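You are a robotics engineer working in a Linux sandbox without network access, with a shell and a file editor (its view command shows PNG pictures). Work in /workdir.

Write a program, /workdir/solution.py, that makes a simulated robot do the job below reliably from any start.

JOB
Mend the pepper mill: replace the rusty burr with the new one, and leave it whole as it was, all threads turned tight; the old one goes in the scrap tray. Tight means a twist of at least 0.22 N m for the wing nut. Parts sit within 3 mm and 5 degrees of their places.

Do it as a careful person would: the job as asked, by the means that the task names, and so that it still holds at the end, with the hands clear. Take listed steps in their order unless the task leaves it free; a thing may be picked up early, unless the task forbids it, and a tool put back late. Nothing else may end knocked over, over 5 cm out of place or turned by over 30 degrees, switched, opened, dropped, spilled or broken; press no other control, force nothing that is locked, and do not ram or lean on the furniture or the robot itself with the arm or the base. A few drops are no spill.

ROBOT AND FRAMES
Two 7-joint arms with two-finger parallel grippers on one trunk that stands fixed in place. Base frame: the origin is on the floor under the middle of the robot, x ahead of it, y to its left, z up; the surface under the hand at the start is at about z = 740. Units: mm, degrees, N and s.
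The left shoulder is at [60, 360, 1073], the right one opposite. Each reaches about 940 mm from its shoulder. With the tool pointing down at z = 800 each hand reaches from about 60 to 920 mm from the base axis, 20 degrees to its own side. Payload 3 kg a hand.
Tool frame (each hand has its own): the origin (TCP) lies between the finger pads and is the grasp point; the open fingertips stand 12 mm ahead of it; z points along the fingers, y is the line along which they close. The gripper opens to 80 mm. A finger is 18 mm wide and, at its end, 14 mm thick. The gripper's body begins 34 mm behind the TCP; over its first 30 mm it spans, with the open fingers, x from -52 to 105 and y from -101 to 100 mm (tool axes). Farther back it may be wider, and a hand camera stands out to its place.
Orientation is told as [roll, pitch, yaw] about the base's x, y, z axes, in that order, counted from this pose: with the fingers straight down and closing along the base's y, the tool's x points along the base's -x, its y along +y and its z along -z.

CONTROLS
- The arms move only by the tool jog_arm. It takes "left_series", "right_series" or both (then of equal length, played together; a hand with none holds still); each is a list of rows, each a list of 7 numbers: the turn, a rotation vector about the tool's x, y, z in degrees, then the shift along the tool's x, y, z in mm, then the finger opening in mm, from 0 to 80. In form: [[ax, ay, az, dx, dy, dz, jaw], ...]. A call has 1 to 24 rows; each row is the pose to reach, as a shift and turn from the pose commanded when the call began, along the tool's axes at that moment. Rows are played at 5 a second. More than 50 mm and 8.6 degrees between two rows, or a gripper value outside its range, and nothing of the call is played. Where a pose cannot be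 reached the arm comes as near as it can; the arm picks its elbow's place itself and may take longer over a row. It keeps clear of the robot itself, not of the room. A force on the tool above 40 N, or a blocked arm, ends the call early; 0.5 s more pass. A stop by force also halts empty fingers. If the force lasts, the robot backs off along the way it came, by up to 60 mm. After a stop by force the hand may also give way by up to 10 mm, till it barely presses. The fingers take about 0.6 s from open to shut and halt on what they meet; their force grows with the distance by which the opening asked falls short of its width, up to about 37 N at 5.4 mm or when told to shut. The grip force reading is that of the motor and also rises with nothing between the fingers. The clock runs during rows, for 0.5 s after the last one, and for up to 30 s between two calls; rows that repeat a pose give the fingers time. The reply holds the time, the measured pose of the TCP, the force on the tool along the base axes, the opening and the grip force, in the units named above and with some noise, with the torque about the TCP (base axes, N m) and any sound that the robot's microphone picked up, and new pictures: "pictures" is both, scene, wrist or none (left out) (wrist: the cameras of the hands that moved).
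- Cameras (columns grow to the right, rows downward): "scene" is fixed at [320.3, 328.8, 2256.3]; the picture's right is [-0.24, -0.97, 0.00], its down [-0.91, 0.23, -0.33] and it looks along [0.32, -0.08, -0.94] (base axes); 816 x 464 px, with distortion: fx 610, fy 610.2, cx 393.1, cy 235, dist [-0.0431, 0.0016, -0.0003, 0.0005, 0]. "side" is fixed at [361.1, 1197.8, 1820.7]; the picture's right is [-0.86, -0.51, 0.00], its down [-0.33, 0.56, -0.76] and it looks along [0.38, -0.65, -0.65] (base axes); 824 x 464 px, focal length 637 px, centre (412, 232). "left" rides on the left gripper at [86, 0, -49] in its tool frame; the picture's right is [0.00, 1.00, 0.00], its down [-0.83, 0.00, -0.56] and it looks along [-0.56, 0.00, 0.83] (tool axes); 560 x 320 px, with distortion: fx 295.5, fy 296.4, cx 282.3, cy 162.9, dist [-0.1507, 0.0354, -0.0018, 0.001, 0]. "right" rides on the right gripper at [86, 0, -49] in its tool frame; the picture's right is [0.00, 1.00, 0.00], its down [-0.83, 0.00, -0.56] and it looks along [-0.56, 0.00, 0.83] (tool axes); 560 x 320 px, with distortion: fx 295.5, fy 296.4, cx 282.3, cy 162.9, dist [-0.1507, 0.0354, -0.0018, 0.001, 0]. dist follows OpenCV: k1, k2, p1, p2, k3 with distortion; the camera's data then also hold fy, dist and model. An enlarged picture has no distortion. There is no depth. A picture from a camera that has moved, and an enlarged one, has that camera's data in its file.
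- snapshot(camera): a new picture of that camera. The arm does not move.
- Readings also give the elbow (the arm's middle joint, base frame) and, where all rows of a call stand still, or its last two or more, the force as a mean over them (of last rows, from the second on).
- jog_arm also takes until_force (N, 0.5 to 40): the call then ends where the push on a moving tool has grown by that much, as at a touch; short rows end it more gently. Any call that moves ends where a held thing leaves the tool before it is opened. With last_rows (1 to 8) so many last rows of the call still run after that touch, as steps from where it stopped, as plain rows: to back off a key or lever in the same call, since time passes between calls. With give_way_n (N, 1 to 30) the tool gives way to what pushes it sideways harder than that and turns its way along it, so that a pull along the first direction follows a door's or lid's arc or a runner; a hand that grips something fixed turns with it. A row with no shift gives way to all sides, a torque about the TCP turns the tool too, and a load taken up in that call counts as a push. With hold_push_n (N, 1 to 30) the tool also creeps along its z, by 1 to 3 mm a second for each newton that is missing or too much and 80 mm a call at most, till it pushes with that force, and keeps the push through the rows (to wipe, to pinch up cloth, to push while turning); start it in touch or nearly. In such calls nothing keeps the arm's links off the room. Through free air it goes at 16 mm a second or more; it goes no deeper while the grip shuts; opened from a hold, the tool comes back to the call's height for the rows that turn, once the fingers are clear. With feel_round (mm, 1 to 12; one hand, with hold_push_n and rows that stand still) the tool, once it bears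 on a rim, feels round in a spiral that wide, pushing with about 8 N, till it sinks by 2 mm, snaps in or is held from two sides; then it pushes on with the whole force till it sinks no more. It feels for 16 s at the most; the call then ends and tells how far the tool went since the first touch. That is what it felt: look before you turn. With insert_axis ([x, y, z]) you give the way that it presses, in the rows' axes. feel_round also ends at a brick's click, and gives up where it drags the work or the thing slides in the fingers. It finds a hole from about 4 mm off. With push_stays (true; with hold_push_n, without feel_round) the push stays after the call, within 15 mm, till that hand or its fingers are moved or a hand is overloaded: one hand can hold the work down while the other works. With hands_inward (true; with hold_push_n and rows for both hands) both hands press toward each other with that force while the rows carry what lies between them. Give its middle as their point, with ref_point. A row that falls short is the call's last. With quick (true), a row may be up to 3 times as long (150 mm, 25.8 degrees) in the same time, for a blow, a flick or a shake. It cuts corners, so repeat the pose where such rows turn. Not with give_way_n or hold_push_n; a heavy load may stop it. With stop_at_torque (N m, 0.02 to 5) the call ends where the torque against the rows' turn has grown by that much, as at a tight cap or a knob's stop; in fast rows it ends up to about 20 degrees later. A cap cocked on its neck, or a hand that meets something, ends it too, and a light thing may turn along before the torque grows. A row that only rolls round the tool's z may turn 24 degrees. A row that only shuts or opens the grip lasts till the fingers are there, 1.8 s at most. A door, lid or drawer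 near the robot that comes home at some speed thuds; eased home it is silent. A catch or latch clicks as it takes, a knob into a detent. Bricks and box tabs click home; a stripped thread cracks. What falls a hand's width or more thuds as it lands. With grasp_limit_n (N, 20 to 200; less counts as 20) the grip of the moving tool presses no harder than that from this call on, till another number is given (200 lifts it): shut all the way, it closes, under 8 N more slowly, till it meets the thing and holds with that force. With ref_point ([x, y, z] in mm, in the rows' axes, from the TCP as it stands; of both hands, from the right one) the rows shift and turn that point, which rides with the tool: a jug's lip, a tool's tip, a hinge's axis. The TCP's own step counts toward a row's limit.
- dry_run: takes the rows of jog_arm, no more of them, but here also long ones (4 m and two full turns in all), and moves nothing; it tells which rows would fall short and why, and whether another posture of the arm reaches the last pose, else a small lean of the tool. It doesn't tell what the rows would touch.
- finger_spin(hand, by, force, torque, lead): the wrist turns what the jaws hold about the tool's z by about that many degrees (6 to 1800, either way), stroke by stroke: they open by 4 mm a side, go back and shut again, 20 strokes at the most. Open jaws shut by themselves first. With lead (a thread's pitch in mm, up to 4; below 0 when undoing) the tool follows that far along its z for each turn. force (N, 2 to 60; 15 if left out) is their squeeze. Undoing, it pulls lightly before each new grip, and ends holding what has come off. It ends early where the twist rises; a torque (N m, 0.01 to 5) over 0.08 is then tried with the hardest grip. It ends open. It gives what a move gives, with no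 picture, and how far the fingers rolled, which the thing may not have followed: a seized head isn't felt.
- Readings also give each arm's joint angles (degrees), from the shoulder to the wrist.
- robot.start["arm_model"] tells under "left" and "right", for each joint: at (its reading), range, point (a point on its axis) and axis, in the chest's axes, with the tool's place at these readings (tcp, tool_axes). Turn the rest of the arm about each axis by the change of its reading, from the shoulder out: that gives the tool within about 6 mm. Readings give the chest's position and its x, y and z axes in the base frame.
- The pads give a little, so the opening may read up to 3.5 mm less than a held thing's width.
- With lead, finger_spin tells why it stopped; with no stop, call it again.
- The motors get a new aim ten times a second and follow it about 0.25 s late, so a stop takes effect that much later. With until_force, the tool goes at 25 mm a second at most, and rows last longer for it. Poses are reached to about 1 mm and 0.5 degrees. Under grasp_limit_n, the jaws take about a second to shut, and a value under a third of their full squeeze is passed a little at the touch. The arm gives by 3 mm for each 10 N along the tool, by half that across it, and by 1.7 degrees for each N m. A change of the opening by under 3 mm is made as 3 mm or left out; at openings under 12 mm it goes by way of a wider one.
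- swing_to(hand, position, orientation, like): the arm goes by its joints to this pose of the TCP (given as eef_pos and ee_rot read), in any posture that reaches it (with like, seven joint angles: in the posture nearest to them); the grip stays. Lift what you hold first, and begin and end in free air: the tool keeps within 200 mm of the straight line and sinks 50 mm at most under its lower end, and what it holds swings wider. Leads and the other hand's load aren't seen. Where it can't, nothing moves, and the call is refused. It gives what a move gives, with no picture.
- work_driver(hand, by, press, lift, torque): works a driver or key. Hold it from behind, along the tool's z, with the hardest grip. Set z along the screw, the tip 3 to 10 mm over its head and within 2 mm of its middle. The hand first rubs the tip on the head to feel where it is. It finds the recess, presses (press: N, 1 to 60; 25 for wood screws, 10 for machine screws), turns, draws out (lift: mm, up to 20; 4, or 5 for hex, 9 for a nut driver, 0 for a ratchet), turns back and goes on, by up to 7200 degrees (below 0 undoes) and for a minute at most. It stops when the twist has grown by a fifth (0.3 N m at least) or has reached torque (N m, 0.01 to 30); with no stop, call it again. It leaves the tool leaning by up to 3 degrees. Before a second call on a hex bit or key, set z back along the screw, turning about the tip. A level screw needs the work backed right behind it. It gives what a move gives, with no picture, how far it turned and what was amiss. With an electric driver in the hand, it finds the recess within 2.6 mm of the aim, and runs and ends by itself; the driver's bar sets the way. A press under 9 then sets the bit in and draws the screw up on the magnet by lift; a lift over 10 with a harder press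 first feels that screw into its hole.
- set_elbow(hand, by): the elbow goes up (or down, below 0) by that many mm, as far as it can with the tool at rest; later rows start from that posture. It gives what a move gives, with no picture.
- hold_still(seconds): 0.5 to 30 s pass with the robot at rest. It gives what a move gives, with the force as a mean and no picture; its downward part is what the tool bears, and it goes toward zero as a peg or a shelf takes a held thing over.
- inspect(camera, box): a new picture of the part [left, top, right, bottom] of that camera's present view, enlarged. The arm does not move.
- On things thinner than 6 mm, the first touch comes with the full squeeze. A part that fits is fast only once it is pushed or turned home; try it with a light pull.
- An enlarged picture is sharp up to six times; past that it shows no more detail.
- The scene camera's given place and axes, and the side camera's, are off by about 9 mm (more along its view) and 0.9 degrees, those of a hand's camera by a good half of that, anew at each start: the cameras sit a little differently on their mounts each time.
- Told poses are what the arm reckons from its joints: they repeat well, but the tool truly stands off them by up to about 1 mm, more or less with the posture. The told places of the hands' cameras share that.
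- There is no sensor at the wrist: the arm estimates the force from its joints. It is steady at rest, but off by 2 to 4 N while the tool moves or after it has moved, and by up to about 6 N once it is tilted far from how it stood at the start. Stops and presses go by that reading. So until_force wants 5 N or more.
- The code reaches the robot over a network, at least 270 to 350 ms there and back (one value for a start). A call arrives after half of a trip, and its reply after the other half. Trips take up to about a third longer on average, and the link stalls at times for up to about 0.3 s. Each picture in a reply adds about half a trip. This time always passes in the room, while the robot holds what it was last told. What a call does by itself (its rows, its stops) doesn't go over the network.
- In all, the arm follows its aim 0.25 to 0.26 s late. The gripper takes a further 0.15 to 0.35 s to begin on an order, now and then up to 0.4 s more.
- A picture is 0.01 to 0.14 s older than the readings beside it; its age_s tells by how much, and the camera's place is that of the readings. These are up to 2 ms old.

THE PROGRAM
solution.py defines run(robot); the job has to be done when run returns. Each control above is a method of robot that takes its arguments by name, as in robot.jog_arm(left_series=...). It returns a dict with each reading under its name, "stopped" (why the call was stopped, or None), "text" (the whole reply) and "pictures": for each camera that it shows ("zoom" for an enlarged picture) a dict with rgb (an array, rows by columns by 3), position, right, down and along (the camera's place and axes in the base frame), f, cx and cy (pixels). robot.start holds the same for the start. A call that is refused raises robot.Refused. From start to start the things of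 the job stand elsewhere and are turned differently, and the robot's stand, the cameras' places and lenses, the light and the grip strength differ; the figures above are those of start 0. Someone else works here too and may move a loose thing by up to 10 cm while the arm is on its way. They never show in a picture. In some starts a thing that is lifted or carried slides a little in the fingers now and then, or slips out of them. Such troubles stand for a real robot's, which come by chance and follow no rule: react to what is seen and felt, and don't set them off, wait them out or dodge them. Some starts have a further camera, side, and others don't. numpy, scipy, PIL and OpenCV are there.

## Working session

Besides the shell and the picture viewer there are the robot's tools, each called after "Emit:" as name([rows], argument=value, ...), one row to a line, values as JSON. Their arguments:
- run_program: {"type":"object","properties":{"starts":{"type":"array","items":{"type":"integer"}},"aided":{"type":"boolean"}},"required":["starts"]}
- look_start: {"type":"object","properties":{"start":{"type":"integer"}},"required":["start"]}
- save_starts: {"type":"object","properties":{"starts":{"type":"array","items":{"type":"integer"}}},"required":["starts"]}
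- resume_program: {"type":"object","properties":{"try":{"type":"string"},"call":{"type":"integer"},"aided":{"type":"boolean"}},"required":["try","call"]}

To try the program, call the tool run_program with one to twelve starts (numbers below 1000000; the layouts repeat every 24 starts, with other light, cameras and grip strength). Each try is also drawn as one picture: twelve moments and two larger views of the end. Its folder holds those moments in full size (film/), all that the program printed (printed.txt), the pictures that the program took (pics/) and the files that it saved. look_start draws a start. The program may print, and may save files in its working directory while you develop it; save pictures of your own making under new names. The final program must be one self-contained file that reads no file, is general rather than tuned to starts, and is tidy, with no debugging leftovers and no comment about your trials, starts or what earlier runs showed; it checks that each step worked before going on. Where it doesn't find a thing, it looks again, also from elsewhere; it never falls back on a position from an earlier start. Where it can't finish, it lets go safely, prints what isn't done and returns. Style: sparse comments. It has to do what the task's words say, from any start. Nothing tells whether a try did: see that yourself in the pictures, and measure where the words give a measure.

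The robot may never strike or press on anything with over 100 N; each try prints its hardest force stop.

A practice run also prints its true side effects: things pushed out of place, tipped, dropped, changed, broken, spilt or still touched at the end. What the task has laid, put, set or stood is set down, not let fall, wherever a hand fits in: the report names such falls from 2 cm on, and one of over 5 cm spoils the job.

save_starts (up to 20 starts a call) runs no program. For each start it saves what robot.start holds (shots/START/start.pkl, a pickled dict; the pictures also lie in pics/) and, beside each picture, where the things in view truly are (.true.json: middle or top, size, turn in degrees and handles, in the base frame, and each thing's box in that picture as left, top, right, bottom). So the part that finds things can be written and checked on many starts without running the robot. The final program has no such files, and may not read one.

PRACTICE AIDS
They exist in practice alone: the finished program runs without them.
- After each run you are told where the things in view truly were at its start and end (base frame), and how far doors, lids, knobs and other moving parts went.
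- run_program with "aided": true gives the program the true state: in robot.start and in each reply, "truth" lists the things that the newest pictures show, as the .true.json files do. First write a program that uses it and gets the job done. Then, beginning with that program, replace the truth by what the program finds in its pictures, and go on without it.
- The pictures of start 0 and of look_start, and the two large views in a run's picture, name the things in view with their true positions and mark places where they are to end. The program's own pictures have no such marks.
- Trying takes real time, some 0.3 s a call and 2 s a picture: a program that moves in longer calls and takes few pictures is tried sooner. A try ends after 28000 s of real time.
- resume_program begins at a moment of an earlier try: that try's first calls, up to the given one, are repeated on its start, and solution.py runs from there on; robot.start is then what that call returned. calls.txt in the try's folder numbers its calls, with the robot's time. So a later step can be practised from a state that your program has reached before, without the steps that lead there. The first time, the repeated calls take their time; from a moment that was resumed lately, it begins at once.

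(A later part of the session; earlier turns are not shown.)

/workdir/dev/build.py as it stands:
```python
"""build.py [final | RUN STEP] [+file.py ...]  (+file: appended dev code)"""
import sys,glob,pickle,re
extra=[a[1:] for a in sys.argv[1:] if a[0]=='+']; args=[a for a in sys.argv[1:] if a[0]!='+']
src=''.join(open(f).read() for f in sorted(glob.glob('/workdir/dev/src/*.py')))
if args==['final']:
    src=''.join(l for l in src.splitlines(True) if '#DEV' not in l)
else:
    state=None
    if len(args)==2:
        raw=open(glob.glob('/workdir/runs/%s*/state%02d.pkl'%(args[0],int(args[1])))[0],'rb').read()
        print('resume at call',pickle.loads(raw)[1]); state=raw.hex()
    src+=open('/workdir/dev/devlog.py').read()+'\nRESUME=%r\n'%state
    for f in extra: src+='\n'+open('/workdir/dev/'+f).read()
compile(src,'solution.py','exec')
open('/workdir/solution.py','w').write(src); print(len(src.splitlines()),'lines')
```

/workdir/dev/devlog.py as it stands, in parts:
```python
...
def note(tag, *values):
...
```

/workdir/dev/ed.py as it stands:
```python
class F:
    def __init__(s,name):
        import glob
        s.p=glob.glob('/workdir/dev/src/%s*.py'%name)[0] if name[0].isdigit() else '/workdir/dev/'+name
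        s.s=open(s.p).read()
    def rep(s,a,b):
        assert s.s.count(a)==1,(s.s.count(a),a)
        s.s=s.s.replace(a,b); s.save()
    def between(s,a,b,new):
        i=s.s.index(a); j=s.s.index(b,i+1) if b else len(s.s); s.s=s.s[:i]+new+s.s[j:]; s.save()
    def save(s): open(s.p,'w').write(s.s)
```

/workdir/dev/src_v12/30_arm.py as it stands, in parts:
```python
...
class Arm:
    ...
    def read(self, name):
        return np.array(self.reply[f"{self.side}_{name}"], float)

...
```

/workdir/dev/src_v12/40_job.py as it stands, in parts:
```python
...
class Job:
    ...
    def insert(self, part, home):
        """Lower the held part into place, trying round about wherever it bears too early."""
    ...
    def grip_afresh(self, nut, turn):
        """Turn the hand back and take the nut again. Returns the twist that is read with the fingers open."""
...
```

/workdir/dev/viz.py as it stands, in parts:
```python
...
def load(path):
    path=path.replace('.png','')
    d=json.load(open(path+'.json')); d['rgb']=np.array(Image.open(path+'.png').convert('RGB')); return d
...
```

View /workdir/runs/061_start66/film.png

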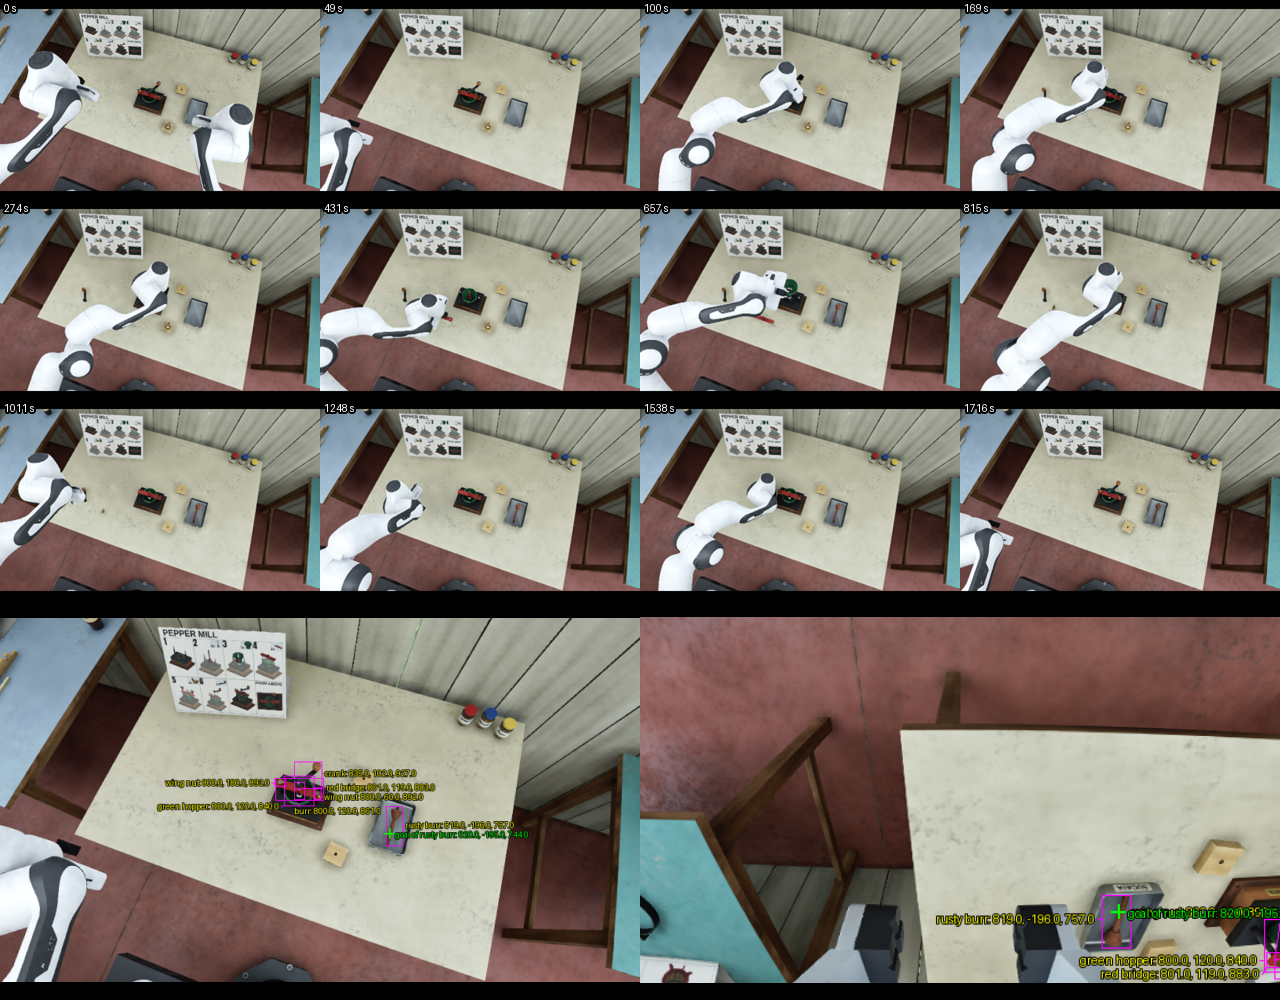

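```bash
cd /workdir && python dev/twstat.py 061 | sed -n 3p; grep -E "TW" runs/061_start2010/log.txt | tail -32 | cut -c1-100; python dev/build.py final && python dev/lint.py; cat dev/src/20_vision.py
```

```text
  49 ... 153:1.3(g21) 149:1.3(g21) 146:1.4(g22) 142:1.3(g22) 139:1.3(g22) 135:1.4(g22) | 132:1.5(g23) 128:1.5(g23) 125:1.6(g24) 121:1.4(g24) 117:1.4(g24) 114:1.5(g24) 110:1.3(g24) 106:1.4(g24) 103:1.5(g25) 99:1.5(g25) end 30.5
 492 1168.3 TW 1.08 17.70 -15.30 [-157.0] [ 1.9 -1.2 -0.4]
 494 1170.3 TW 1.01 17.90 -19.40 [-161.0] [-2.4 -0.3  1. ]
 496 1172.3 TW 1.13 18.10 -23.30 [-164.0] [-2.5 -0.1  0.3]
 498 1174.2 TW 1.24 18.20 -27.30 [-168.0] [-1.7 -2.3  0.7]
 500 1176.2 TW 1.20 18.40 -31.10 [-171.0] [ 1.7 -2.4 -0.1]
 502 1178.1 TW 1.16 18.60 -35.30 [-175.0] [-1.9  0.4  2.6]
 504 1180.1 TW 1.22 18.80 -39.20 [-179.0] [ 0.9 -0.6 -0.8]
 506 1182.0 TW 1.17 19.20 -43.30 [178.0] [-2.5  0.9  1.7]
 508 1184.0 TW 1.26 19.40 -47.40 [174.0] [ 0.3 -3.3 -1.7]
 510 1186.0 TW 1.29 19.80 -51.10 [171.0] [ 4.7 -3.  -0.7]
 512 1188.0 TW 1.33 19.90 -55.10 [167.0] [ 5.8 -4.9 -0.5]
 514 1189.9 TW 1.27 20.10 -59.10 [163.0] [ 3.4 -3.7  0.1]
 516 1191.9 TW 1.32 20.50 -63.10 [160.0] [ 0.3 -2.  -1. ]
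 518 1193.8 TW 1.24 20.70 -67.10 [156.0] [-1.5 -0.7 -0.2]
 520 1195.8 TW 1.29 20.90 -71.10 [153.0] [-3.1  0.4  2.2]
 522 1197.7 TW 1.33 21.30 -74.90 [149.0] [-3.1 -1.6  1.5]
 524 1199.7 TW 1.39 21.50 -79.10 [146.0] [ 1.  -2.9 -0.8]
 526 1201.6 TW 1.32 21.90 -83.00 [142.0] [-1.3 -1.7 -0.2]
 528 1203.6 TW 1.32 22.20 -86.90 [139.0] [-3.7  0.7  0.6]
 530 1205.6 TW 1.41 22.40 -90.90 [135.0] [-4.4  2.2  0.8]
 532 1212.2 TW grip 0.03
 535 1215.3 TW 1.54 23.00 85.30 [132.0] [-2.6 -1.3  2.8]
 537 1217.3 TW 1.47 23.20 81.40 [128.0] [-3.8 -1.   3.6]
 539 1219.2 TW 1.55 23.60 77.30 [125.0] [-2.4 -0.6  2.2]
 541 1221.1 TW 1.36 23.80 73.10 [121.0] [ 2.5 -1.3  0.4]
 543 1223.1 TW 1.40 23.90 69.30 [117.0] [-2.1 -0.4  1.9]
 545 1225.1 TW 1.47 24.10 65.40 [114.0] [-1.2 -2.1  1. ]
 547 1227.0 TW 1.34 24.30 61.40 [110.0] [ 2.  -1.8 -0.8]
 549 1229.0 TW 1.39 24.50 57.50 [106.0] [ 0.8 -1.   0. ]
 551 1230.9 TW 1.46 24.90 53.60 [103.0] [ 0.6  0.2 -0.7]
 553 1232.9 TW 1.52 25.10 49.50 [99.0] [ 1.2 -1.9 -0.8]
 553 1232.9 TW end 30.5
1738 lines
undefined set()
long []

# ---------------------------------------------------------------- pictures

CONTRASTS = {
    "brass": ("black", "red", "green", "grey", "rust", "steel"),
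    "red": ("black", "green", "grey", "wood", "steel"),
    "green": ("black", "red", "grey", "wood", "rust", "steel", "labelled"),
    "rust": ("black", "green", "grey"),
    "black": ("red", "wood"),
    "steel": ("black", "wood"),
}


def likeness(rgb, table, loose=False):
    """How much the pixels look like each colour (0 to 1), judged against the table's colour."""
    tone = np.log((rgb * (table.mean() / table) + 12) / (table.mean() + 12))
    warm, yellow, light = tone[..., 0] - tone[..., 1], tone[..., 1] - tone[..., 2], tone.max(axis=-1)
    reddish, warmth = (0.12, 0.2) if loose else (0.55, 0.35)
    neutral = expit((0.12 - np.abs(warm)) / 0.04)
    dull = expit((-light - 0.24) / 0.04) * expit((0.08 - yellow) / 0.03)
    return {
        "red": expit((warm - yellow - reddish) / 0.06) * expit((warm - warmth) / 0.05),
        "green": expit((-warm - 0.17) / 0.04) * expit((yellow + 0.08) / 0.05),
        "brass": (expit((yellow - 0.3) / 0.06) * expit((yellow - np.minimum(warm + 0.1, 0.5)) / 0.05)
                  * expit(warm / 0.03)),
        "wood": expit((yellow - 0.17) / 0.04) * expit((0.33 - warm) / 0.04) * expit((warm - 0.05) / 0.03),
        "rust": expit((warm - 0.3) / 0.05) * expit((yellow - 0.05) / 0.06) * expit((warm - yellow + 0.1) / 0.06),
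        "black": expit((-light - 0.85) / 0.12) * expit((0.25 - np.abs(warm)) / 0.06),
        "grey": np.maximum(expit((-yellow - 0.09) / 0.025), expit((-light - 0.55) / 0.08)) * neutral,
        "steel": np.maximum(expit((-yellow - 0.08) / 0.02), dull) * neutral * expit((light + 0.8) / 0.06),
        "table": expit((0.13 - np.hypot(warm, yellow)) / 0.02) * expit((light + 0.6) / 0.08),
    }


class View:
    """A picture with its camera; `fix` is the camera's pose relative to the told one."""

    def __init__(self, picture, fix, tint=None):
        self.rgb = np.asarray(picture["rgb"], np.float32)
        self.told = np.eye(4)
        axes = np.array([picture["right"], picture["down"], picture["along"]], float).T
        self.told[:3, :3] = Rotation.from_matrix(axes).as_matrix()
        self.told[:3, 3] = picture["position"]
        self.pose = self.told @ fix
        self.focal = np.array([picture["f"], picture.get("fy", picture["f"])], float)
        self.centre = np.array([picture["cx"], picture["cy"]], float)
        self.dist = np.array(picture.get("dist", np.zeros(5)), float)
        self.size = np.array(self.rgb.shape[1::-1])
        self.fingers = []
        pixels = self.rgb[::4, ::4].reshape(-1, 3)
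        pale = pixels[pixels.min(axis=1) > max(0.68 * pixels.max(axis=1).mean(), 40)]
        level = np.median(pale if len(pale) > 200 else pixels, axis=0) + 1
        self.table = (level if tint is None else tint * level.mean()).astype(np.float32)
        self.tint = self.table / self.table.mean()

    def distort(self, flat):
        k1, k2, p1, p2, k3 = self.dist
        x, y = flat[..., 0], flat[..., 1]
        r2 = x * x + y * y
        gain = 1 + r2 * (k1 + r2 * (k2 + r2 * k3))
        bent = np.stack([x * gain + 2 * p1 * x * y + p2 * (r2 + 2 * x * x),
                         y * gain + 2 * p2 * x * y + p1 * (r2 + 2 * y * y)], axis=-1)
        return bent * self.focal + self.centre

    def project(self, points, pose=None):
        local = apply(inverse(self.pose if pose is None else pose), points)
        return self.distort(local[..., :2] / np.maximum(local[..., 2:], 1.0))

    def shows(self, pixels, margin=0):
        return np.all((pixels >= margin) & (pixels <= self.size - 1 - margin), axis=-1)

    def rays(self, pixels):
        """The lines of sight of pixels, in the base frame, one unit deep."""
        flat = (np.asarray(pixels, float) - self.centre) / self.focal
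        for _ in range(6):
            flat = flat + (pixels - self.distort(flat)) / self.focal
        return flat @ self.pose[:3, :2].T + self.pose[:3, 2]

    def point(self, pixel, z):
        """The point at height z that a pixel shows."""
        ray = self.rays(pixel)
        return self.pose[:3, 3] + ray * (z - self.pose[2, 3]) / min(ray[2], -1e-3)

    def depth(self, point):
        return max((point - self.pose[:3, 3]) @ self.pose[:3, 2], 1.0)

    def scale(self, point):
        """Pixels per millimetre at a point."""
        return self.focal[0] / self.depth(point)

    def sample(self, pixels):
        pixels = np.ascontiguousarray(pixels, np.float32)
        return cv2.remap(self.rgb, pixels[..., 0], pixels[..., 1], cv2.INTER_LINEAR, borderMode=cv2.BORDER_REPLICATE)


def outline(view, solids, pose, others=(), spacing=3.0):
    """Points on the visible outline of each colour: in the part's frame, with picture normals."""
    to_camera = inverse(view.pose) @ pose
    points, normals, owners = [], [], []
    for index, solid in enumerate(solids):
        local = apply(to_camera, solid.points)
        ahead = local[:, 2] > 5
        if solid.colour is None or ahead.sum() < 3:
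            continue
        flat = local[ahead, :2] / local[ahead, 2:]
        ring = cv2.convexHull((flat * view.focal).astype(np.float32), returnPoints=False).ravel()
        ring = np.append(ring, ring[0])
        sides = np.diff(flat[ring], axis=0)
        run = np.append(0, np.cumsum(np.linalg.norm(sides, axis=1))) * view.focal[0]
        at = np.arange(spacing / 2, run[-1], max(spacing, run[-1] / 400))
        side = np.searchsorted(run, at) - 1
        share = ((at - run[side]) / np.diff(run)[side])[:, None]
        corners, depth = solid.points[ahead][ring], local[ahead, 2:][ring]
        near, far = (1 - share) / depth[side], share / depth[side + 1]
        points.append((corners[side] * near + corners[side + 1] * far) / (near + far))
        normals.append(np.stack([sides[side, 1], -sides[side, 0]], axis=1))
        owners.append(np.full(len(at), index))
    if not points:
        return np.zeros((0, 3)), np.zeros((0, 2)), np.zeros(0, object)
    points, normals, owners = np.concatenate(points), np.concatenate(normals), np.concatenate(owners)
    normals /= np.linalg.norm(normals, axis=1, keepdims=True)
    colours = np.array([solid.colour for solid in solids], object)[owners]

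    local = apply(to_camera, points)
    flat = local[:, :2] / local[:, 2:]
    pixels = view.distort(flat)
    along = view.distort(flat + 1e-3 * np.stack([-normals[:, 1], normals[:, 0]], axis=1)) - pixels
    keep = view.shows(pixels, 4) & (np.abs(flat).max(axis=1) < 1.5)
    beside = local + np.pad(normals, ((0, 0), (0, 1))) * local[:, 2:] * 2.0 / view.focal[0]
    for group, place in [(solids, pose), *others, *view.fingers]:
        back = inverse(place) @ view.pose
        for index, solid in enumerate(group):
            test = keep & (owners != index) if group is solids and place is pose else keep.copy()
            met = solid.met_at(back[:3, 3], apply(back, beside[test]))
            blends = (colours[test] == solid.colour) | (solid.colour is None)
            keep[test] = met >= np.where(blends, np.inf, 0.995)
    normals = np.stack([along[:, 1], -along[:, 0]], axis=1) / np.linalg.norm(along, axis=1, keepdims=True)
    return points[keep], normals[keep], colours[keep]


def edges(view, pixels, normals, colours, reach):
    """Along each normal, the offset (pixels) at which the colour ends, and whether it does."""
    steps = np.arange(-np.ceil(reach) - 3.5, np.ceil(reach) + 3.6, 0.5)
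    line = pixels[:, None] + normals[:, None] * steps[None, :, None]
    across = np.stack([-normals[:, 1], normals[:, 0]], axis=1)[:, None]
    strip = sum(view.sample(line + k * across) for k in (-0.8, 0, 0.8)) / 3
    like = likeness(strip, view.table, loose=True)
    # Steel mirrors its surroundings, so only its contrast with the background tells where it ends.
    contrast = np.log((strip + 20) / (strip[:, -4:].mean(axis=1, keepdims=True) + 20))
    like["steel"] = expit((np.linalg.norm(contrast, axis=2) + 2 * np.ptp(contrast, axis=2) - 0.3) / 0.07)
    member = np.zeros(strip.shape[:2], np.float32)
    for colour in set(colours):
        member[colours == colour] = like[colour][colours == colour]
    smooth = cv2.GaussianBlur(128 * (strip / 128) ** 2, (7, 1), 1.3)
    slope = np.linalg.norm(np.gradient(smooth, axis=1), axis=2)
    mean = cv2.blur(member, (5, 1))
    fall = np.clip(np.roll(mean, 4, axis=1) - np.roll(mean, -4, axis=1), 0, 1)
    peak = (slope >= np.roll(slope, 1, axis=1)) & (slope >= np.roll(slope, -1, axis=1))
    worth = peak * fall * np.sqrt(slope) * (np.abs(steps) <= reach) * np.exp(-0.5 * (steps / reach) ** 2)
    best, row = np.clip(worth.argmax(axis=1), 1, len(steps) - 2), np.arange(len(pixels))
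    a, b, c = (slope[row, best + k] for k in (-1, 0, 1))
    offset = steps[best] + 0.25 * (a - c) / np.minimum(a - 2 * b + c, -1e-6)
    found = (worth[row, best] > 0) & (fall[row, best] > 0.3) & (b > 0.4)
    return np.where(found, offset, 0.0), found


def fit(solids, pose, views, slack, reach=6.0, pivot=None, others=(), camera_slack=(0,) * 6):
    """Fit a part's outline to the views. `slack` is the doubt in its pose (mm, degrees) in the
    pivot's frame, `reach` how far (mm) to search. Returns the pose and the share of the outline found."""
    pivot = pose if pivot is None else pivot
    doubt = np.array([*slack, *camera_slack], float)
    free = np.flatnonzero(doubt)
    cameras, within = [view.pose for view in views], inverse(pivot) @ pose
    state, share = np.zeros(12), 0.0

    def placed(x):
        return pivot @ nudge(x[:6]) @ within

    def offsets(x, marks):
        part, fix = placed(x), nudge(x[6:])
        return np.concatenate([((view.project(apply(part, points), camera @ fix) - goals) * normals).sum(axis=1)
                               for view, camera, points, normals, goals in marks])

    for narrow in (1.0, 0.7, 0.4, 0.2, 0.1, 0.0):
        part, marks, total, widths = placed(state), [], 0, []
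        for view, camera in zip(views, cameras):
            points, normals, colours = outline(view, solids, part, others)
            if len(points):
                pixels = view.project(apply(part, points))
                width = float(np.clip(narrow * reach * view.scale(apply(part, points.mean(axis=0))), 3.0, 60.0))
                offset, found = edges(view, pixels, normals, colours, width)
                goals = pixels + normals * offset[:, None]
                marks.append((view, camera, points[found], normals[found], goals[found]))
                widths.append(np.full(found.sum(), width))
                total += len(points)
        if sum(map(len, widths)) < 12:
            return pose, 0.0
        tolerance = 0.25 * np.concatenate(widths)
        for _ in range(3):
            miss = offsets(state, marks)
            weight = 0.25 / (1 + (miss / tolerance) ** 2) / np.maximum(tolerance / 3, 1) ** 2
            rates = np.stack([(offsets(state + 0.01 * np.eye(12)[k], marks) - miss) / 0.01 for k in free], axis=1)
            stiffness = rates.T @ (rates * weight[:, None]) + np.diag(doubt[free] ** -2.0)
            state[free] -= np.linalg.solve(stiffness, rates.T @ (weight * miss) + state[free] / doubt[free] ** 2)
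        for view, camera in zip(views, cameras):
            view.pose = camera @ nudge(state[6:])
        share = np.sum(np.abs(offsets(state, marks)) < 1.5) / total
    return placed(state), share


def calibrate(solids, pose, views, slack):
    """Fit a thing together with the mounting of the camera that took the views, from coarse to fine."""
    for reach in (35, 20, 10):
        pose, share = fit(solids, pose, views, slack, reach, camera_slack=(5, 5, 5, 0.6, 0.6, 0.6))
    return pose, share


def silhouette(view, solids, pose, corner, shape):
    mask = np.zeros(shape, np.uint8)
    for solid in solids:
        if apply(inverse(view.pose) @ pose, solid.points)[:, 2].min() > 5:
            pixels = np.clip(view.project(apply(pose, solid.points)) - corner, -2000, 2000)
            cv2.fillConvexPoly(mask, cv2.convexHull(np.round(pixels * 16).astype(np.int32)), 1, cv2.LINE_8, 4)
    return mask


def backdrop(view, known):
    """For each pixel, the depth and the colour of the nearest known thing."""
    depth, colours = np.full(view.rgb.shape[:2], np.inf), np.full(view.rgb.shape[:2], "table", object)
    for solids, pose in [*known, *view.fingers]:
        back, eye = inverse(pose), view.pose[:3, 3]
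        for solid in solids:
            rows, columns = np.nonzero(silhouette(view, [solid], pose, (0, 0), depth.shape))
            met = solid.met_at(apply(back, eye), apply(back, eye + view.rays(np.stack([columns, rows], axis=1))))
            nearer = met < depth[rows, columns]
            depth[rows[nearer], columns[nearer]], colours[rows[nearer], columns[nearer]] = met[nearer], solid.colour
    return depth, colours


def colour_mask(view, solids, known=(), clear_from=np.inf):
    """Where the picture has a part's colours, and where it could show them. Known things hide the part,
    unless they lie beyond the depth `clear_from` and its colour stands out against theirs."""
    rgb = cv2.GaussianBlur(view.rgb, (0, 0), 0.7)
    bare = likeness(rgb, view.table)["table"].astype(np.float32)
    shade = (cv2.blur(bare * rgb.mean(axis=2) / view.table.mean(), (81, 81)) + 0.02) / (cv2.blur(bare, (81, 81)) + 0.02)
    like = likeness(rgb / shade[..., None], view.table)
    # Paper and shadows are as grey as steel, but not as mottled.
    tone = np.log(view.rgb.mean(axis=2) + 20)
    mottled = cv2.blur(tone * tone, (7, 7)) - cv2.blur(tone, (7, 7)) ** 2 > 0.005
    like["steel"] = cv2.morphologyEx(like["steel"] * mottled, cv2.MORPH_OPEN, np.ones((3, 3), np.uint8))
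    depth, behind = backdrop(view, known)
    mask, visible = np.zeros(depth.shape, bool), np.ones(depth.shape, bool)
    for colour in {solid.colour for solid in solids}:
        stands_out = np.any([behind == other for other in ("table", *CONTRASTS.get(colour, ()))], axis=0)
        shown = cv2.erode((stands_out & (depth >= clear_from)).astype(np.uint8), np.ones((5, 5), np.uint8)) > 0
        mask |= shown & (like[colour] > 0.5)
        visible &= shown
    return mask, visible | mask


def overlap(view, solids, pose, mask, visible):
    """How well a part's silhouette covers the mask about it (0 to 1)."""
    pixels = view.project(apply(pose, corners_of(solids)))
    pad = 4 + 0.15 * np.ptp(pixels, axis=0).max()
    low = np.clip(pixels.min(axis=0) - pad, 0, view.size).astype(int)
    high = np.clip(pixels.max(axis=0) + pad, 0, view.size).astype(int)
    if np.any(high <= low):
        return 0.0
    window = np.s_[low[1]:high[1], low[0]:high[0]]
    drawn = (silhouette(view, solids, pose, low, mask[window].shape) > 0) & visible[window]
    return (drawn & mask[window]).sum() / max((drawn | mask[window]).sum(), 1)


def blobs(mask):
    """The pixels (column, row) of each patch of a mask."""
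    joined = cv2.morphologyEx(mask.astype(np.uint8), cv2.MORPH_CLOSE, np.ones((5, 5), np.uint8))
    count, labels, stats, _ = cv2.connectedComponentsWithStats(joined)
    return [np.argwhere(labels == k)[:, ::-1] for k in range(1, count) if stats[k, 4] >= 12]


def in_front(spot):
    return 420 < spot[0] < 1050 and abs(spot[1]) < 740


def sightings(view, solids, known=()):
    """Poses upright on the table that explain the patches of a thing's colours, as (overlap, pose), the best first."""
    mask, visible = colour_mask(view, solids, known)
    corners = corners_of(solids)
    middle, length = middle_of(solids), length_of(solids)
    found = []
    for pixels in blobs(mask):
        aim = view.point((pixels.min(axis=0) + pixels.max(axis=0)) / 2, TABLE + middle[2])
        if in_front(aim) and 0.25 < np.ptp(pixels, axis=0).max() / view.scale(aim) / length < 2.2:
            poses = []
            for yaw in range(0, 180, 15):
                pose = frame(aim, yaw) @ frame(-middle)
                drawn = view.project(apply(pose, corners))
                pose[:3, 3] += aim - view.point((drawn.min(axis=0) + drawn.max(axis=0)) / 2, aim[2])
                poses.append((overlap(view, solids, pose, mask, visible), pose))
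            found.append(max(poses, key=lambda entry: entry[0]))
    return sorted(found, key=lambda entry: -entry[0])


def patches(view, solids, known):
    """Spots at which the picture may show a part, however it lies, as (promise, spot)."""
    depth, found, length = backdrop(view, known)[0], [], length_of(solids)
    for pixels in blobs(colour_mask(view, solids, known, 0)[0]):
        centre = pixels.mean(axis=0)
        ground = min(view.depth(view.point(centre, TABLE)), np.median(depth[pixels[:, 1], pixels[:, 0]]))
        spot = view.pose[:3, 3] + view.rays(centre) * (ground - 0.15 * length)
        pose = frame(spot, heading(view.pose[:3, 0]), roll=60) @ frame(-middle_of(solids))
        area = len(pixels) / max(silhouette(view, solids, pose, (0, 0), depth.shape).sum(), 1)
        if in_front(spot) and 0.15 < area < 3 and np.ptp(pixels, axis=0).max() < 2 * length * view.scale(spot):
            found.append((min(area, 1 / area), spot))
    return found


def rough_poses(solids, windows, spot, step):
    """Each attitude of a part, at the place near a spot where the masks of all views agree with it best."""
    cells = spot + step * (np.moveaxis(np.indices((53, 53, 53)), 0, -1) - 26)
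    votes = (cells[..., 2] > TABLE).astype(np.float32)
    for view, low, mask, visible in windows:
        weight = cv2.GaussianBlur(np.where(visible, mask, 0.3), (0, 0), 0.4 * step * view.scale(spot))
        pixels = (view.project(cells) - low).astype(np.float32).reshape(53, -1, 2)
        votes *= 0.1 + cv2.remap(weight, pixels, None, cv2.INTER_LINEAR).reshape(votes.shape)
    middle = middle_of(solids)
    body = np.concatenate([np.random.default_rng(0).choice(filling([solid]), 32 // len(solids)) for solid in solids])
    for attitude in product(range(0, 360, 20), (-60, -30, 0, 30, 60), range(0, 360, 45)):
        turn = frame((0, 0, 0), *attitude) @ frame(-middle)
        shifts = np.clip(np.round(apply(turn, body) / step).astype(int) + 12, 0, 24)
        total = sum(votes[i:i + 29, j:j + 29, k:k + 29] for i, j, k in shifts)
        yield frame(cells[12:41, 12:41, 12:41].reshape(-1, 3)[total.argmax()]) @ turn


def varied(guesses, count):
    """The best of some (worth, pose) pairs, no two of the same attitude."""
    kept = []
    for worth, pose in sorted(guesses, key=lambda entry: -entry[0]):
        if len(kept) < count and all(np.sum(pose[:3, :3] * other[:3, :3]) < 2.9 for _, other in kept):
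            kept.append((worth, pose))
    return kept


def locate(solids, views, known, spot, hints=()):
    """The pose of any attitude near a spot that best explains the views, with its overlap and its share of outline.
    Hinted poses count for a little more, and poses that rest on nothing for less."""
    middle, length = middle_of(solids), length_of(solids)
    windows, radius = [], 0.7 * length + 25
    for view in views:
        mask, visible = colour_mask(view, solids, known, view.depth(spot) - 0.4 * length)
        centre, half = view.project(spot), 1.3 * radius * view.scale(spot)
        low, high = (np.clip(centre + side * half, 0, view.size).astype(int) for side in (-1, 1))
        window = np.s_[low[1]:high[1], low[0]:high[0]]
        if mask[window].size:
            windows.append((view, low, mask[window], visible[window]))

    def rated(pose):
        pose = raised(pose, max(TABLE - lowest(solids, pose), 0))
        shared, covered = 0, 1
        for view, low, mask, visible in windows:
            drawn = (silhouette(view, solids, pose, low, mask.shape) > 0) & visible
            shared, covered = shared + np.count_nonzero(drawn & mask), covered + np.count_nonzero(drawn | mask)
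        return shared / covered, pose

    def stirred(entry, by):
        step = nudge(by * steps * chance.normal(size=6) * (chance.random(6) < 0.45))
        return max(entry, rated(entry[1] @ frame(middle) @ step @ frame(-middle)), key=lambda trial: trial[0])

    chance, body = np.random.default_rng(0), filling(solids)
    levers = [np.linalg.norm(np.cross(body - middle, axis), axis=1).max() for axis in np.eye(3)]
    steps = 0.08 * length * np.append(np.ones(3), np.degrees(1 / np.array(levers)))
    guesses = [rated(pose) for pose in rough_poses(solids, windows, spot, radius / 16)]
    for keep, by in ((40, 1.0), (16, 0.5), (6, 0.25)):
        guesses = varied(guesses, keep)
        for _ in range(800 // keep):
            guesses = [stirred(entry, by * chance.random()) for entry in guesses]
    results, hinted = [], sorted(map(rated, hints), key=lambda entry: -entry[0])[:3]
    for index, (_, pose) in enumerate(hinted + guesses):
        for reach in (6, 3):
            pose, share = fit(solids, pose, views, (4, 4, 4, 10, 10, 10), reach, frame(apply(pose, middle)), known)
        afloat = min(lowest(solids, pose) - TABLE, max(clearance(apply(pose, body), known), 0))
        cover, share = rated(pose)[0], share / (1 + (afloat / 10) ** 2)
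        results.append((cover + 0.5 * share + 0.1 * (index < len(hinted)), pose, cover, share))
    return max(results, key=lambda result: result[0])[1:]
```

```bash
cd /workdir && cat > /tmp/e2.py <<'EOF'
import sys; sys.path.insert(0,'dev')
from ed import F
f=F('40')
f.rep('''        for _ in range(8):
            idle, peak = self.grip_afresh(nut, 180 * (arm.yaw < end + 10)), 0.0
''','''        for _ in range(12):
            lag = 2 * max(arm.gap - 17, 0)  # the wings fall behind as they wedge the fingers apart
            idle, peak = self.grip_afresh(nut, lag + 180 * (arm.yaw + lag < end + 7)), 0.0
''')
f.rep('''                    note("TW end", arm.read("grip_force"))  #DEV
                    return True
''','''                    note("TW end", arm.read("grip_force"))  #DEV
                    return True
                if 21 < arm.gap < gap + 0.7:
                    break
''')
EOF
python /tmp/e2.py && python dev/build.py && cat dev/twstat.py; for r in 051 052 053 054 057 060; do python dev/twstat.py $r | grep -v "^##" | awk '$1>25' | rev | cut -c1-110 | rev; done; grep -H "TW end" runs/0[56]*/log.txt | awk '$NF<31.5' | cut -d/ -f2 | sort -u | tr '\n' ' '
```

```text
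1869 lines
import glob,re,sys
for d in sorted(glob.glob('/workdir/runs/%s*'%sys.argv[1])):
    if len(sys.argv)>2 and d.split('start')[-1] not in sys.argv[2:]: continue
    out='## '+d.split('start')[-1]; rows=[]
    for l in open(d+'/log.txt'):
        if ' TW grip' in l: rows.append('|')
        elif ' TW end' in l: out+='\n  %s ... %s end %s'%(sum(r!='|' for r in rows),' '.join(rows[-17:]),l.split()[-1]); rows=[]
        elif ' TW ' in l:
            m=re.search(r'TW (\S+) (\S+) (\S+) \[(\S*)\]',l); rows.append('%s:%.1f'%(m[4][:-2],float(m[1]))+('(g%.0f)'%float(m[2]) if float(m[2])>19 else ''))
        elif 'SOUND' in l and 'thud' not in l: out+=' '+l
    print(out)
051_start53 051_start54 051_start56 051_start57 051_start58 051_start60 051_start61 051_start62 051_start63 051_start64 051_start65 051_start66 052_start10 052_start17 052_start22 052_start3 052_start54 052_start56 052_start58 052_start65 054_start2 054_start4 054_start50 055_start4 056_start10 057_start10 060_start2010 060_start57 061_start2010 bash: rev: command not found
bash: rev: command not found
bash: rev: command not found
bash: rev: command not found
bash: rev: command not found
bash: rev: command not found
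bash: rev: command not found
bash: rev: command not found
bash: rev: command not found
bash: rev: command not found
bash: rev: command not found
bash: rev: command not found
```

```bash
cd /workdir && for r in 052 053 054 055 056 057 060; do python dev/twstat.py $r | python -c "
import sys
s=''
for l in sys.stdin:
    if l.startswith('##'): s=l.split()[1]; continue
    w=l.split()
    try:
        last=[x for x in w if ':' in x][-3:]
        y=[int(x.split(':')[0]) for x in last if x.split(':')[0].lstrip('-').isdigit()]
        if len(y)==3 and abs((y[0]-y[2]+180)%360-180)>3: print('$r',s,' '.join(w[-9:]))
    except Exception as e: print('?',l)
"; done; for r in 054 055 056 057 060 061; do for d in runs/${r}_*; do echo -n "$(basename $d | cut -d_ -f2):$(grep 'TW end' $d/log.txt | awk '{print int($NF)}' | tail -1) "; done; done
```

```text
053 23 104:1.5 100:1.6 97:1.5 93:1.6 89:1.8 85:1.7 84:2.2(g20) end 43.5
054 54 129:1.5(g21) 126:1.5(g22) 122:1.6(g22) 118:1.4(g22) 114:1.4(g22) 111:1.6(g22) 107:1.4(g23) end 34.3
055 54 110:1.8(g24) 106:1.6(g25) 103:1.8(g25) 99:1.9(g25) 95:1.9(g25) 91:1.9(g25) 87:1.8(g25) end 34.3
056 9 133:1.6 129:1.6 127:1.8(g19) | 123:2.0(g20) 120:2.0(g20) 117:2.2(g21) end 43.0
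056 9 103:1.6(g20) 99:1.7(g20) 96:1.8(g20) 92:1.9(g21) 88:1.8(g21) 84:1.9(g21) 84:2.4(g22) end 42.8
start2:31 start22:32 start4:30 start49:35 start50:28 start54:34 start56:35 start60:41 start63:36 start65:44 start66:35 start7: start1:33 start12:36 start14: start4:30 start54:34 start6:34 start7:33 start8:32 start10:28 start11:35 start13:39 start15:45 start16:34 start17:34 start2: start3:32 start5:40 start9:42 start10:29 start13:38 start15:45 start19:31 start2:32 start22:32 start5:39 start7:33 start20:34 start2003:36 start2009:41 start2010:30 start22:32 start54:34 start57:29 start66: start2010:30 start22:32 start53:36 start54:33 start60:41 start63:36 start66:35 start7:32 
```

```bash
cd /workdir && cat > dev/farstat.py <<'EOF'
import sys,glob,pickle,numpy as np
from scipy.spatial.transform import Rotation as R
rows=[]
for run in sys.argv[1:]:
  for d in sorted(glob.glob('runs/%s_*'%run)):
    try: f=open(d+'/notes.pkl','rb')
    except: continue
    notes=[]
    while True:
        try: notes.append(pickle.load(f))
        except EOFError: break
    step='';o={}
    for i,(n,tag,v) in enumerate(notes):
        if tag=='=====': step=v[1]
        if tag=='seated bridge': o['br']=v[2]
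        if tag=='seated hopper': o['hop']=v[2]
        if tag=='insert bridge': o['ib']=v[0]
        if tag=='insert hopper': o['ih']=v[0]
        for k,s in (('f','first wing'),('n','second wing')):
          if step.startswith('screw') and s in step:
            if tag=='insert wing nut': o[k+'ins']=v[0]; o[k+'do']=[]
            if tag=='hold wing nut': o[k+'hold']=v[0]
            if tag=='do': o[k+'do'].append(v)
            if tag=='TW' and v[3]: o[k+'yaw']=v[3][0]; o[k+'T']=v[0]
            if tag=='TW end': o[k+'grip']=v[0]
    if 'fyaw' in o and 'nyaw' in o: rows.append((d[5:],o))
def e(p): return R.from_matrix(p[:3,:3]).as_euler('xyz',degrees=True)
np.set_printoptions(precision=1,suppress=True)
for d,o in sorted(rows,key=lambda r:(84-r[1]['fyaw']-150)%360):
    print('%-14s far %3d near %4d'%(d,(84-o['fyaw']-150)%360+150,(84-o['nyaw']+90)%180-90),'ins %.1f %.1f'%(o['fins'],o['nins']),'br',o['br'][:3,3],e(o['br']),'ib %.1f'%o['ib'],'hop',o['hop'][:3,3],e(o['hop'])[:2],'g%d'%o['fgrip'], 'z0 %.1f'%o['fdo'][0][1][2])
EOF
python dev/farstat.py 052 053 054 055 056 057 060 061
```

```text
053_start5     far 183 near   -2 ins 8.0 8.4 br [ 0.7 -0.1 -0.1] [-0.5 -0.2 -0.4] ib 1.3 hop [-0.2 -0.5  0.2] [-0.1 -0.1] g39 z0 904.7
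057_start13    far 185 near    0 ins 7.8 7.4 br [ 0.6  0.2 -0.2] [-0.2 -0.   0. ] ib 0.6 hop [ 0.2 -0.3  0.1] [-0.2  0.4] g39 z0 904.7
053_start22    far 186 near   24 ins 6.6 10.4 br [-1.4  0.  -2.3] [-0.6 -0.1  0.4] ib -0.7 hop [-2.1 -0.3 -1.3] [ 0.1 -0.5] g32 z0 903.8
057_start22    far 186 near   22 ins 6.1 7.2 br [-1.2  0.3 -1.7] [-0.1  0.1  0. ] ib -0.6 hop [-2.  -0.1 -1.5] [-0.2 -0.3] g31 z0 903.6
061_start63    far 186 near    2 ins 7.1 6.9 br [ 0.7 -0.6 -0.1] [ 0.1 -0.  -0.1] ib 1.5 hop [0.1 0.  0.5] [-0.2  0.1] g35 z0 906.4
057_start2     far 188 near    1 ins 7.2 7.5 br [ 0.5 -0.3 -0.8] [-0.3 -0.2 -0. ] ib 0.4 hop [ 0.3 -0.2 -0.2] [-0.1 -0.1] g32 z0 904.8
057_start5     far 188 near   -2 ins 8.4 7.5 br [ 0.5 -0.2  0.3] [-0.3 -0.1  0. ] ib 1.5 hop [-0.1 -0.   0.6] [-0.1 -0.1] g40 z0 904.2
052_start22    far 189 near   22 ins 10.3 6.2 br [-1.3  0.7 -1.5] [-0.3  0.2  0.1] ib -1.0 hop [-1.8 -0.  -1.6] [-0.1 -0.3] g0 z0 902.9
057_start10    far 191 near    1 ins 8.1 8.1 br [ 0.7  0.2 -0.2] [-0.3  0.   0.2] ib 0.3 hop [-0.2 -0.2  0.3] [-0.3  0.1] g29 z0 904.7
052_start17    far 193 near   -1 ins 10.4 7.1 br [ 1.7 -0.5 -1.7] [-0.3 -0.2  0.2] ib -0.5 hop [ 0.8 -0.8 -0.6] [-0.2  0.5] g0 z0 906.6
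055_start4     far 193 near   -2 ins 7.8 7.4 br [ 0.7  0.2 -0.1] [ 0.   0.2 -0.2] ib 0.7 hop [0.4 0.4 0.2] [-0.2  0.3] g30 z0 905.2
054_start2     far 198 near   22 ins 7.8 7.1 br [ 0.3 -0.2 -0.5] [-0.3 -0.1  0.3] ib 0.7 hop [ 0.3  0.2 -0.1] [-0.2  0. ] g31 z0 904.6
061_start22    far 199 near   22 ins 7.7 8.0 br [0.6 0.4 0.3] [-0.3 -0.1 -0. ] ib 1.3 hop [ 0.1 -0.4  0.3] [-0.2  0.1] g32 z0 904.2
052_start65    far 204 near   -2 ins 8.0 7.8 br [ 0.6  0.3 -0.1] [-0.2 -0.1  0.2] ib 1.2 hop [-0.3 -0.   0.7] [-0.4  0.2] g0 z0 905.1
054_start22    far 207 near   -3 ins 5.9 6.4 br [-1.5  0.6 -2.1] [-0.3  0.2  0.2] ib 0.7 hop [-1.7  0.  -1.3] [-0.4 -0.2] g32 z0 903.9
053_start20    far 210 near   -1 ins 6.6 6.9 br [ 0.6  0.1 -2.1] [-0.5  0.  -0.1] ib -0.9 hop [ 0.3 -0.2 -1.8] [-0.1  0.2] g34 z0 906.2
054_start66    far 211 near    0 ins 7.6 6.7 br [ 0.  -0.  -2.2] [-0.7 -0.  -0.4] ib -1.3 hop [-0.5  0.2 -1.5] [-0.3 -0.1] g34 z0 904.9
052_start58    far 214 near   -2 ins 8.0 8.4 br [0.4 0.5 0.1] [-0.6  0.2 -0. ] ib 0.6 hop [-0.6  0.2  0.5] [-0.2  0. ] g0 z0 904.8
053_start9     far 226 near   -1 ins 7.0 8.1 br [ 0.5 -0.1  0.3] [0.2 0.1 0. ] ib 0.8 hop [ 0.1 -0.3  0.5] [-0.2  0.2] g43 z0 905.2
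060_start54    far 226 near   -2 ins 8.1 7.8 br [ 0.6 -0.3  0. ] [-0.4 -0.  -0.1] ib 1.0 hop [-0.  -0.3 -0. ] [-0.1  0.1] g33 z0 904.3
056_start11    far 229 near   23 ins 7.9 7.6 br [ 0.2  0.2 -0.6] [-0.1  0.2  0. ] ib 0.6 hop [-0.8  0.1 -0.2] [-0.2 -0.1] g34 z0 904.6
061_start53    far 229 near    0 ins 7.7 7.2 br [ 0.5 -0.  -0. ] [-0.4 -0.   0.5] ib 0.3 hop [-0.1 -0.2  0.6] [-0.2  0.2] g36 z0 904.3
061_start66    far 229 near    0 ins 7.9 7.6 br [ 0.4 -0.7  0. ] [-0.7  0.1  0. ] ib 1.0 hop [-0.4 -0.7  0.4] [-0.2 -0.1] g34 z0 905.1
054_start50    far 230 near    0 ins 7.8 7.5 br [ 0.5  0.2 -0.4] [ 0.1 -0.   0.1] ib 0.6 hop [ 0.5  0.2 -0.1] [0.1 0.2] g29 z0 905.2
061_start7     far 230 near   -1 ins 7.6 7.1 br [ 0.1  0.2 -0.2] [-0.5 -0.1  0.1] ib 0.8 hop [-0.   0.   0.4] [-0.1  0.2] g33 z0 905.2
052_start3     far 231 near   -1 ins 7.5 7.6 br [ 0.5 -0.1 -0.8] [-0.2 -0.   0. ] ib 1.1 hop [-0.   0.4  0.1] [-0.4  0.5] g0 z0 905.7
054_start65    far 233 near   -2 ins 7.3 7.2 br [ 0.4  0.5 -0. ] [-0.1  0.1 -0. ] ib 0.6 hop [ 0.4 -0.   0.3] [-0.2  0.2] g44 z0 906.0
056_start10    far 235 near   -1 ins 7.4 8.1 br [ 0.1  0.6 -0. ] [-0.4  0.1 -0.3] ib 0.5 hop [-0.   0.3  0.3] [-0.2  0.1] g28 z0 904.4
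054_start49    far 237 near   -1 ins 7.6 8.0 br [ 0.2 -0.5 -0.5] [ 0.  -0.1  0. ] ib 0.4 hop [ 0.3 -0.1  0.4] [-0.4  0.1] g34 z0 905.0
055_start12    far 240 near   22 ins 7.9 7.9 br [0.2 0.3 0.4] [-0.1  0.2 -0. ] ib 0.9 hop [-0.2  0.1  0.5] [-0.3  0.6] g36 z0 905.4
052_start10    far 243 near   -1 ins 8.5 8.4 br [-0.   0.2  0.1] [-0.2  0.  -0.1] ib 1.1 hop [-0.3 -0.5  0.4] [ 0. -0.] g0 z0 904.8
060_start20    far 243 near   22 ins 8.2 8.0 br [ 0.3 -0.5  0.1] [-0.2  0.   0.2] ib 0.9 hop [ 0.3 -0.4  0.2] [-0.1  0.2] g34 z0 905.5
053_start14    far 246 near   -4 ins 7.6 7.9 br [ 0.7 -0.1 -1.4] [-0.1 -0.  -0.1] ib -0.0 hop [-0.1 -1.  -0.7] [-0.3  0.2] g42 z0 906.0
053_start16    far 252 near   21 ins 8.3 8.3 br [ 0.2 -0.1  0.2] [-0.4 -0.   0. ] ib 1.4 hop [ 0.1 -0.6  0.5] [-0.1  0.2] g34 z0 904.5
057_start19    far 252 near   38 ins 8.0 7.8 br [0.5 0.2 0.6] [-0.1 -0.   0.1] ib 0.9 hop [0.1 0.1 0.7] [-0.3  0.4] g32 z0 905.1
055_start7     far 254 near   21 ins 7.6 7.2 br [ 0.3  0.1 -0.1] [-0.3  0.   0. ] ib 0.8 hop [-0.2 -0.1  0.6] [-0.6  0.4] g32 z0 904.6
056_start3     far 255 near   22 ins 8.2 8.0 br [0.1 0.3 0.3] [0.  0.1 0.1] ib 0.7 hop [0.1 0.1 0.3] [-0.2  0.2] g32 z0 904.7
052_start56    far 259 near    1 ins 6.3 7.0 br [ 0.8 -0.4 -1.6] [-0.4  0.1 -0.4] ib -0.3 hop [ 0.1 -0.2 -0.9] [-0.1  0.3] g0 z0 905.5
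054_start4     far 263 near   23 ins 8.5 7.9 br [ 0.2  0.6 -0.5] [-0.2  0.  -0. ] ib 0.8 hop [0.1 0.2 0.1] [-0.3  0.2] g29 z0 904.7
053_start1     far 264 near   -1 ins 8.2 7.8 br [ 0.3 -0.1 -0.7] [-0.6 -0.  -0.2] ib 0.8 hop [ 0.6 -0.1 -0. ] [-0.2  0.2] g32 z0 905.3
053_start12    far 269 near   -1 ins 8.1 8.0 br [ 0.  -0.   0.6] [ 0.1  0.2 -0.2] ib 1.3 hop [-0.7  0.4  0.6] [-0.5  0.3] g36 z0 905.2
053_start19    far 269 near   23 ins 8.0 7.7 br [ 0.2  0.2 -0.1] [-0.7 -0.1 -0.2] ib 1.2 hop [ 0.5 -0.4  0.6] [0.1 0.3] g32 z0 904.3
056_start5     far 269 near   -2 ins 7.6 8.2 br [-0.1  0.5  0.2] [-0.5  0.   0. ] ib 1.8 hop [ 0.  -0.4  0.7] [-0.2  0.2] g39 z0 904.1
061_start60    far 269 near    0 ins 8.1 7.4 br [-0.1  0.1 -0.5] [-0.3  0.1  0. ] ib 1.1 hop [ 0.4 -0.   0.4] [-0.2  0.4] g41 z0 905.2
054_start60    far 270 near   22 ins 7.0 7.0 br [ 0.   0.2 -0.5] [-0.  -0.   0.1] ib 1.1 hop [0.1 0.1 0.4] [-0.4  0.5] g41 z0 905.5
060_start22    far 271 near   22 ins 8.0 6.7 br [-0.1  0.4  0.2] [-0.2 -0.1 -0.1] ib 1.1 hop [-0.3 -0.7  0.3] [-0.  -0.1] g32 z0 902.9
056_start16    far 273 near   -2 ins 8.1 8.5 br [ 0.1 -0.6  0.4] [ 0.1 -0.   0.2] ib 1.0 hop [ 0.1 -0.1  0.6] [-0.3  0.3] g35 z0 904.3
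055_start1     far 275 near   22 ins 7.4 7.8 br [-0.2  0.1 -0.6] [-0.7 -0.1  0.1] ib 0.7 hop [ 0.3  0.2 -0.1] [-0.1  0. ] g32 z0 904.8
061_start54    far 275 near   22 ins 8.5 7.8 br [ 0.1  0.6 -0. ] [-0.5 -0.1  0.3] ib 0.9 hop [ 0.4 -0.3  0. ] [-0.1  0.4] g33 z0 904.1
054_start56    far 279 near    0 ins 6.0 6.7 br [ 0.4 -0.1 -1.2] [0.1 0.1 0.2] ib 0.0 hop [-0.2 -0.3 -0.8] [-0.1  0.3] g36 z0 906.5
052_start54    far 280 near    2 ins 9.2 9.2 br [ 0.1 -0.   1.1] [-0.5 -0.  -0.5] ib 2.1 hop [ 0.4 -0.2  1.4] [0.1 0.1] g0 z0 904.8
056_start13    far 280 near    0 ins 7.6 7.7 br [-0.2  0.5  0.4] [-0.2  0.1  0.1] ib 0.8 hop [ 0.2 -0.2  0.3] [-0.1  0.3] g39 z0 905.9
060_start57    far 281 near   22 ins 8.0 7.8 br [ 0.1 -0.2 -0.2] [-0.1  0.1  0. ] ib 0.8 hop [-0.   0.1 -0.1] [0.  0.1] g29 z0 905.0
057_start15    far 287 near   -1 ins 7.4 6.9 br [-0.1 -0.6 -0.8] [ 0.3  0.2 -0.1] ib 0.2 hop [ 0.1  0.1 -0.2] [-0.3  0.6] g44 z0 905.8
060_start2009  far 288 near   -3 ins 7.2 7.2 br [ 0.   0.3 -0.1] [-0.6  0.1  0.2] ib 0.7 hop [-0.5 -0.2  0.5] [-0.5  0.4] g40 z0 903.8
056_start15    far 291 near    0 ins 6.2 6.8 br [-0.1 -0.  -1. ] [-0.2  0.1  0.4] ib -0.0 hop [ 0.4 -0.  -0.5] [-0.2  0.5] g44 z0 906.3
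055_start8     far 292 near    0 ins 7.1 7.0 br [ 0.3 -0.6 -1.4] [-0.2 -0.2 -0. ] ib -0.4 hop [ 0.2 -0.6 -1.3] [-0.  -0.1] g32 z0 904.6
057_start7     far 294 near   -1 ins 7.6 7.8 br [-0.3 -0.6  0.1] [-0.   0.2 -0.2] ib 0.8 hop [-0.3  0.4  0.2] [-0.3  0.2] g33 z0 905.6
053_start54    far 303 near   -1 ins 8.4 8.2 br [ 0.3 -0.2  0.7] [-0.4 -0.   0.3] ib 2.4 hop [ 0.7 -0.1  1.2] [0.  0.1] g33 z0 905.4
053_start23    far 309 near    0 ins 7.1 7.0 br [-0.9 -0.6 -0.8] [ 0.1  0.2 -0.3] ib -0.1 hop [-0.1 -0.1 -0.1] [-0.2  0.3] g43 z0 906.0
055_start6     far 309 near    0 ins 7.0 7.2 br [-0.1  0.  -0.1] [-0.3  0.  -0. ] ib 0.5 hop [-0.1 -0.3  0.1] [ 0. -0.] g33 z0 905.2
061_start2010  far 315 near  -15 ins 8.0 7.6 br [-0.4  0.4 -0.2] [-0.3  0.3  0. ] ib 1.9 hop [-0.8  0.4  0.2] [-0.3 -0. ] g29 z0 904.0
060_start2003  far 325 near   20 ins 8.1 8.3 br [-0.3 -0.7  0.1] [-0.   0.1  0.1] ib 1.5 hop [-0.4 -0.5  0.3] [ 0.1 -0.2] g35 z0 906.1
056_start9     far 327 near    0 ins 7.7 8.1 br [-0.6  0.1  0. ] [-0.1 -0.   0.1] ib 1.0 hop [ 0.2 -0.2  0.4] [-0.2  0.2] g43 z0 904.9
055_start54    far 332 near   -3 ins 9.0 8.8 br [-0.2  0.4  1.1] [-0.7 -0.1  0. ] ib 2.4 hop [ 0.5 -0.1  1.5] [-0.   0.2] g34 z0 904.5
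054_start54    far 339 near  -23 ins 8.8 8.6 br [ 0.1 -0.3  1.1] [-0.2 -0.1  0.2] ib 2.5 hop [ 0.4 -0.2  1.4] [-0.1  0.2] g34 z0 904.9
056_start17    far 367 near    0 ins 7.2 7.3 br [ 0.6 -0.4 -0.2] [-0.1 -0.1  0. ] ib 0.4 hop [ 0.1 -0.3  0.2] [-0.4  0.2] g33 z0 906.3
054_start63    far 408 near   -2 ins 6.5 6.7 br [ 0.2  0.1 -1.5] [-0.4 -0.1 -0.1] ib 0.2 hop [-0.3 -0.1 -0.8] [-0.1  0. ] g35 z0 905.6
060_start2010  far 438 near   21 ins 7.4 8.2 br [0.1 0.6 0.2] [-0.1  0.5  0.1] ib 0.7 hop [-1.1  0.   0.4] [-0.3  0.1] g30 z0 904.0
```

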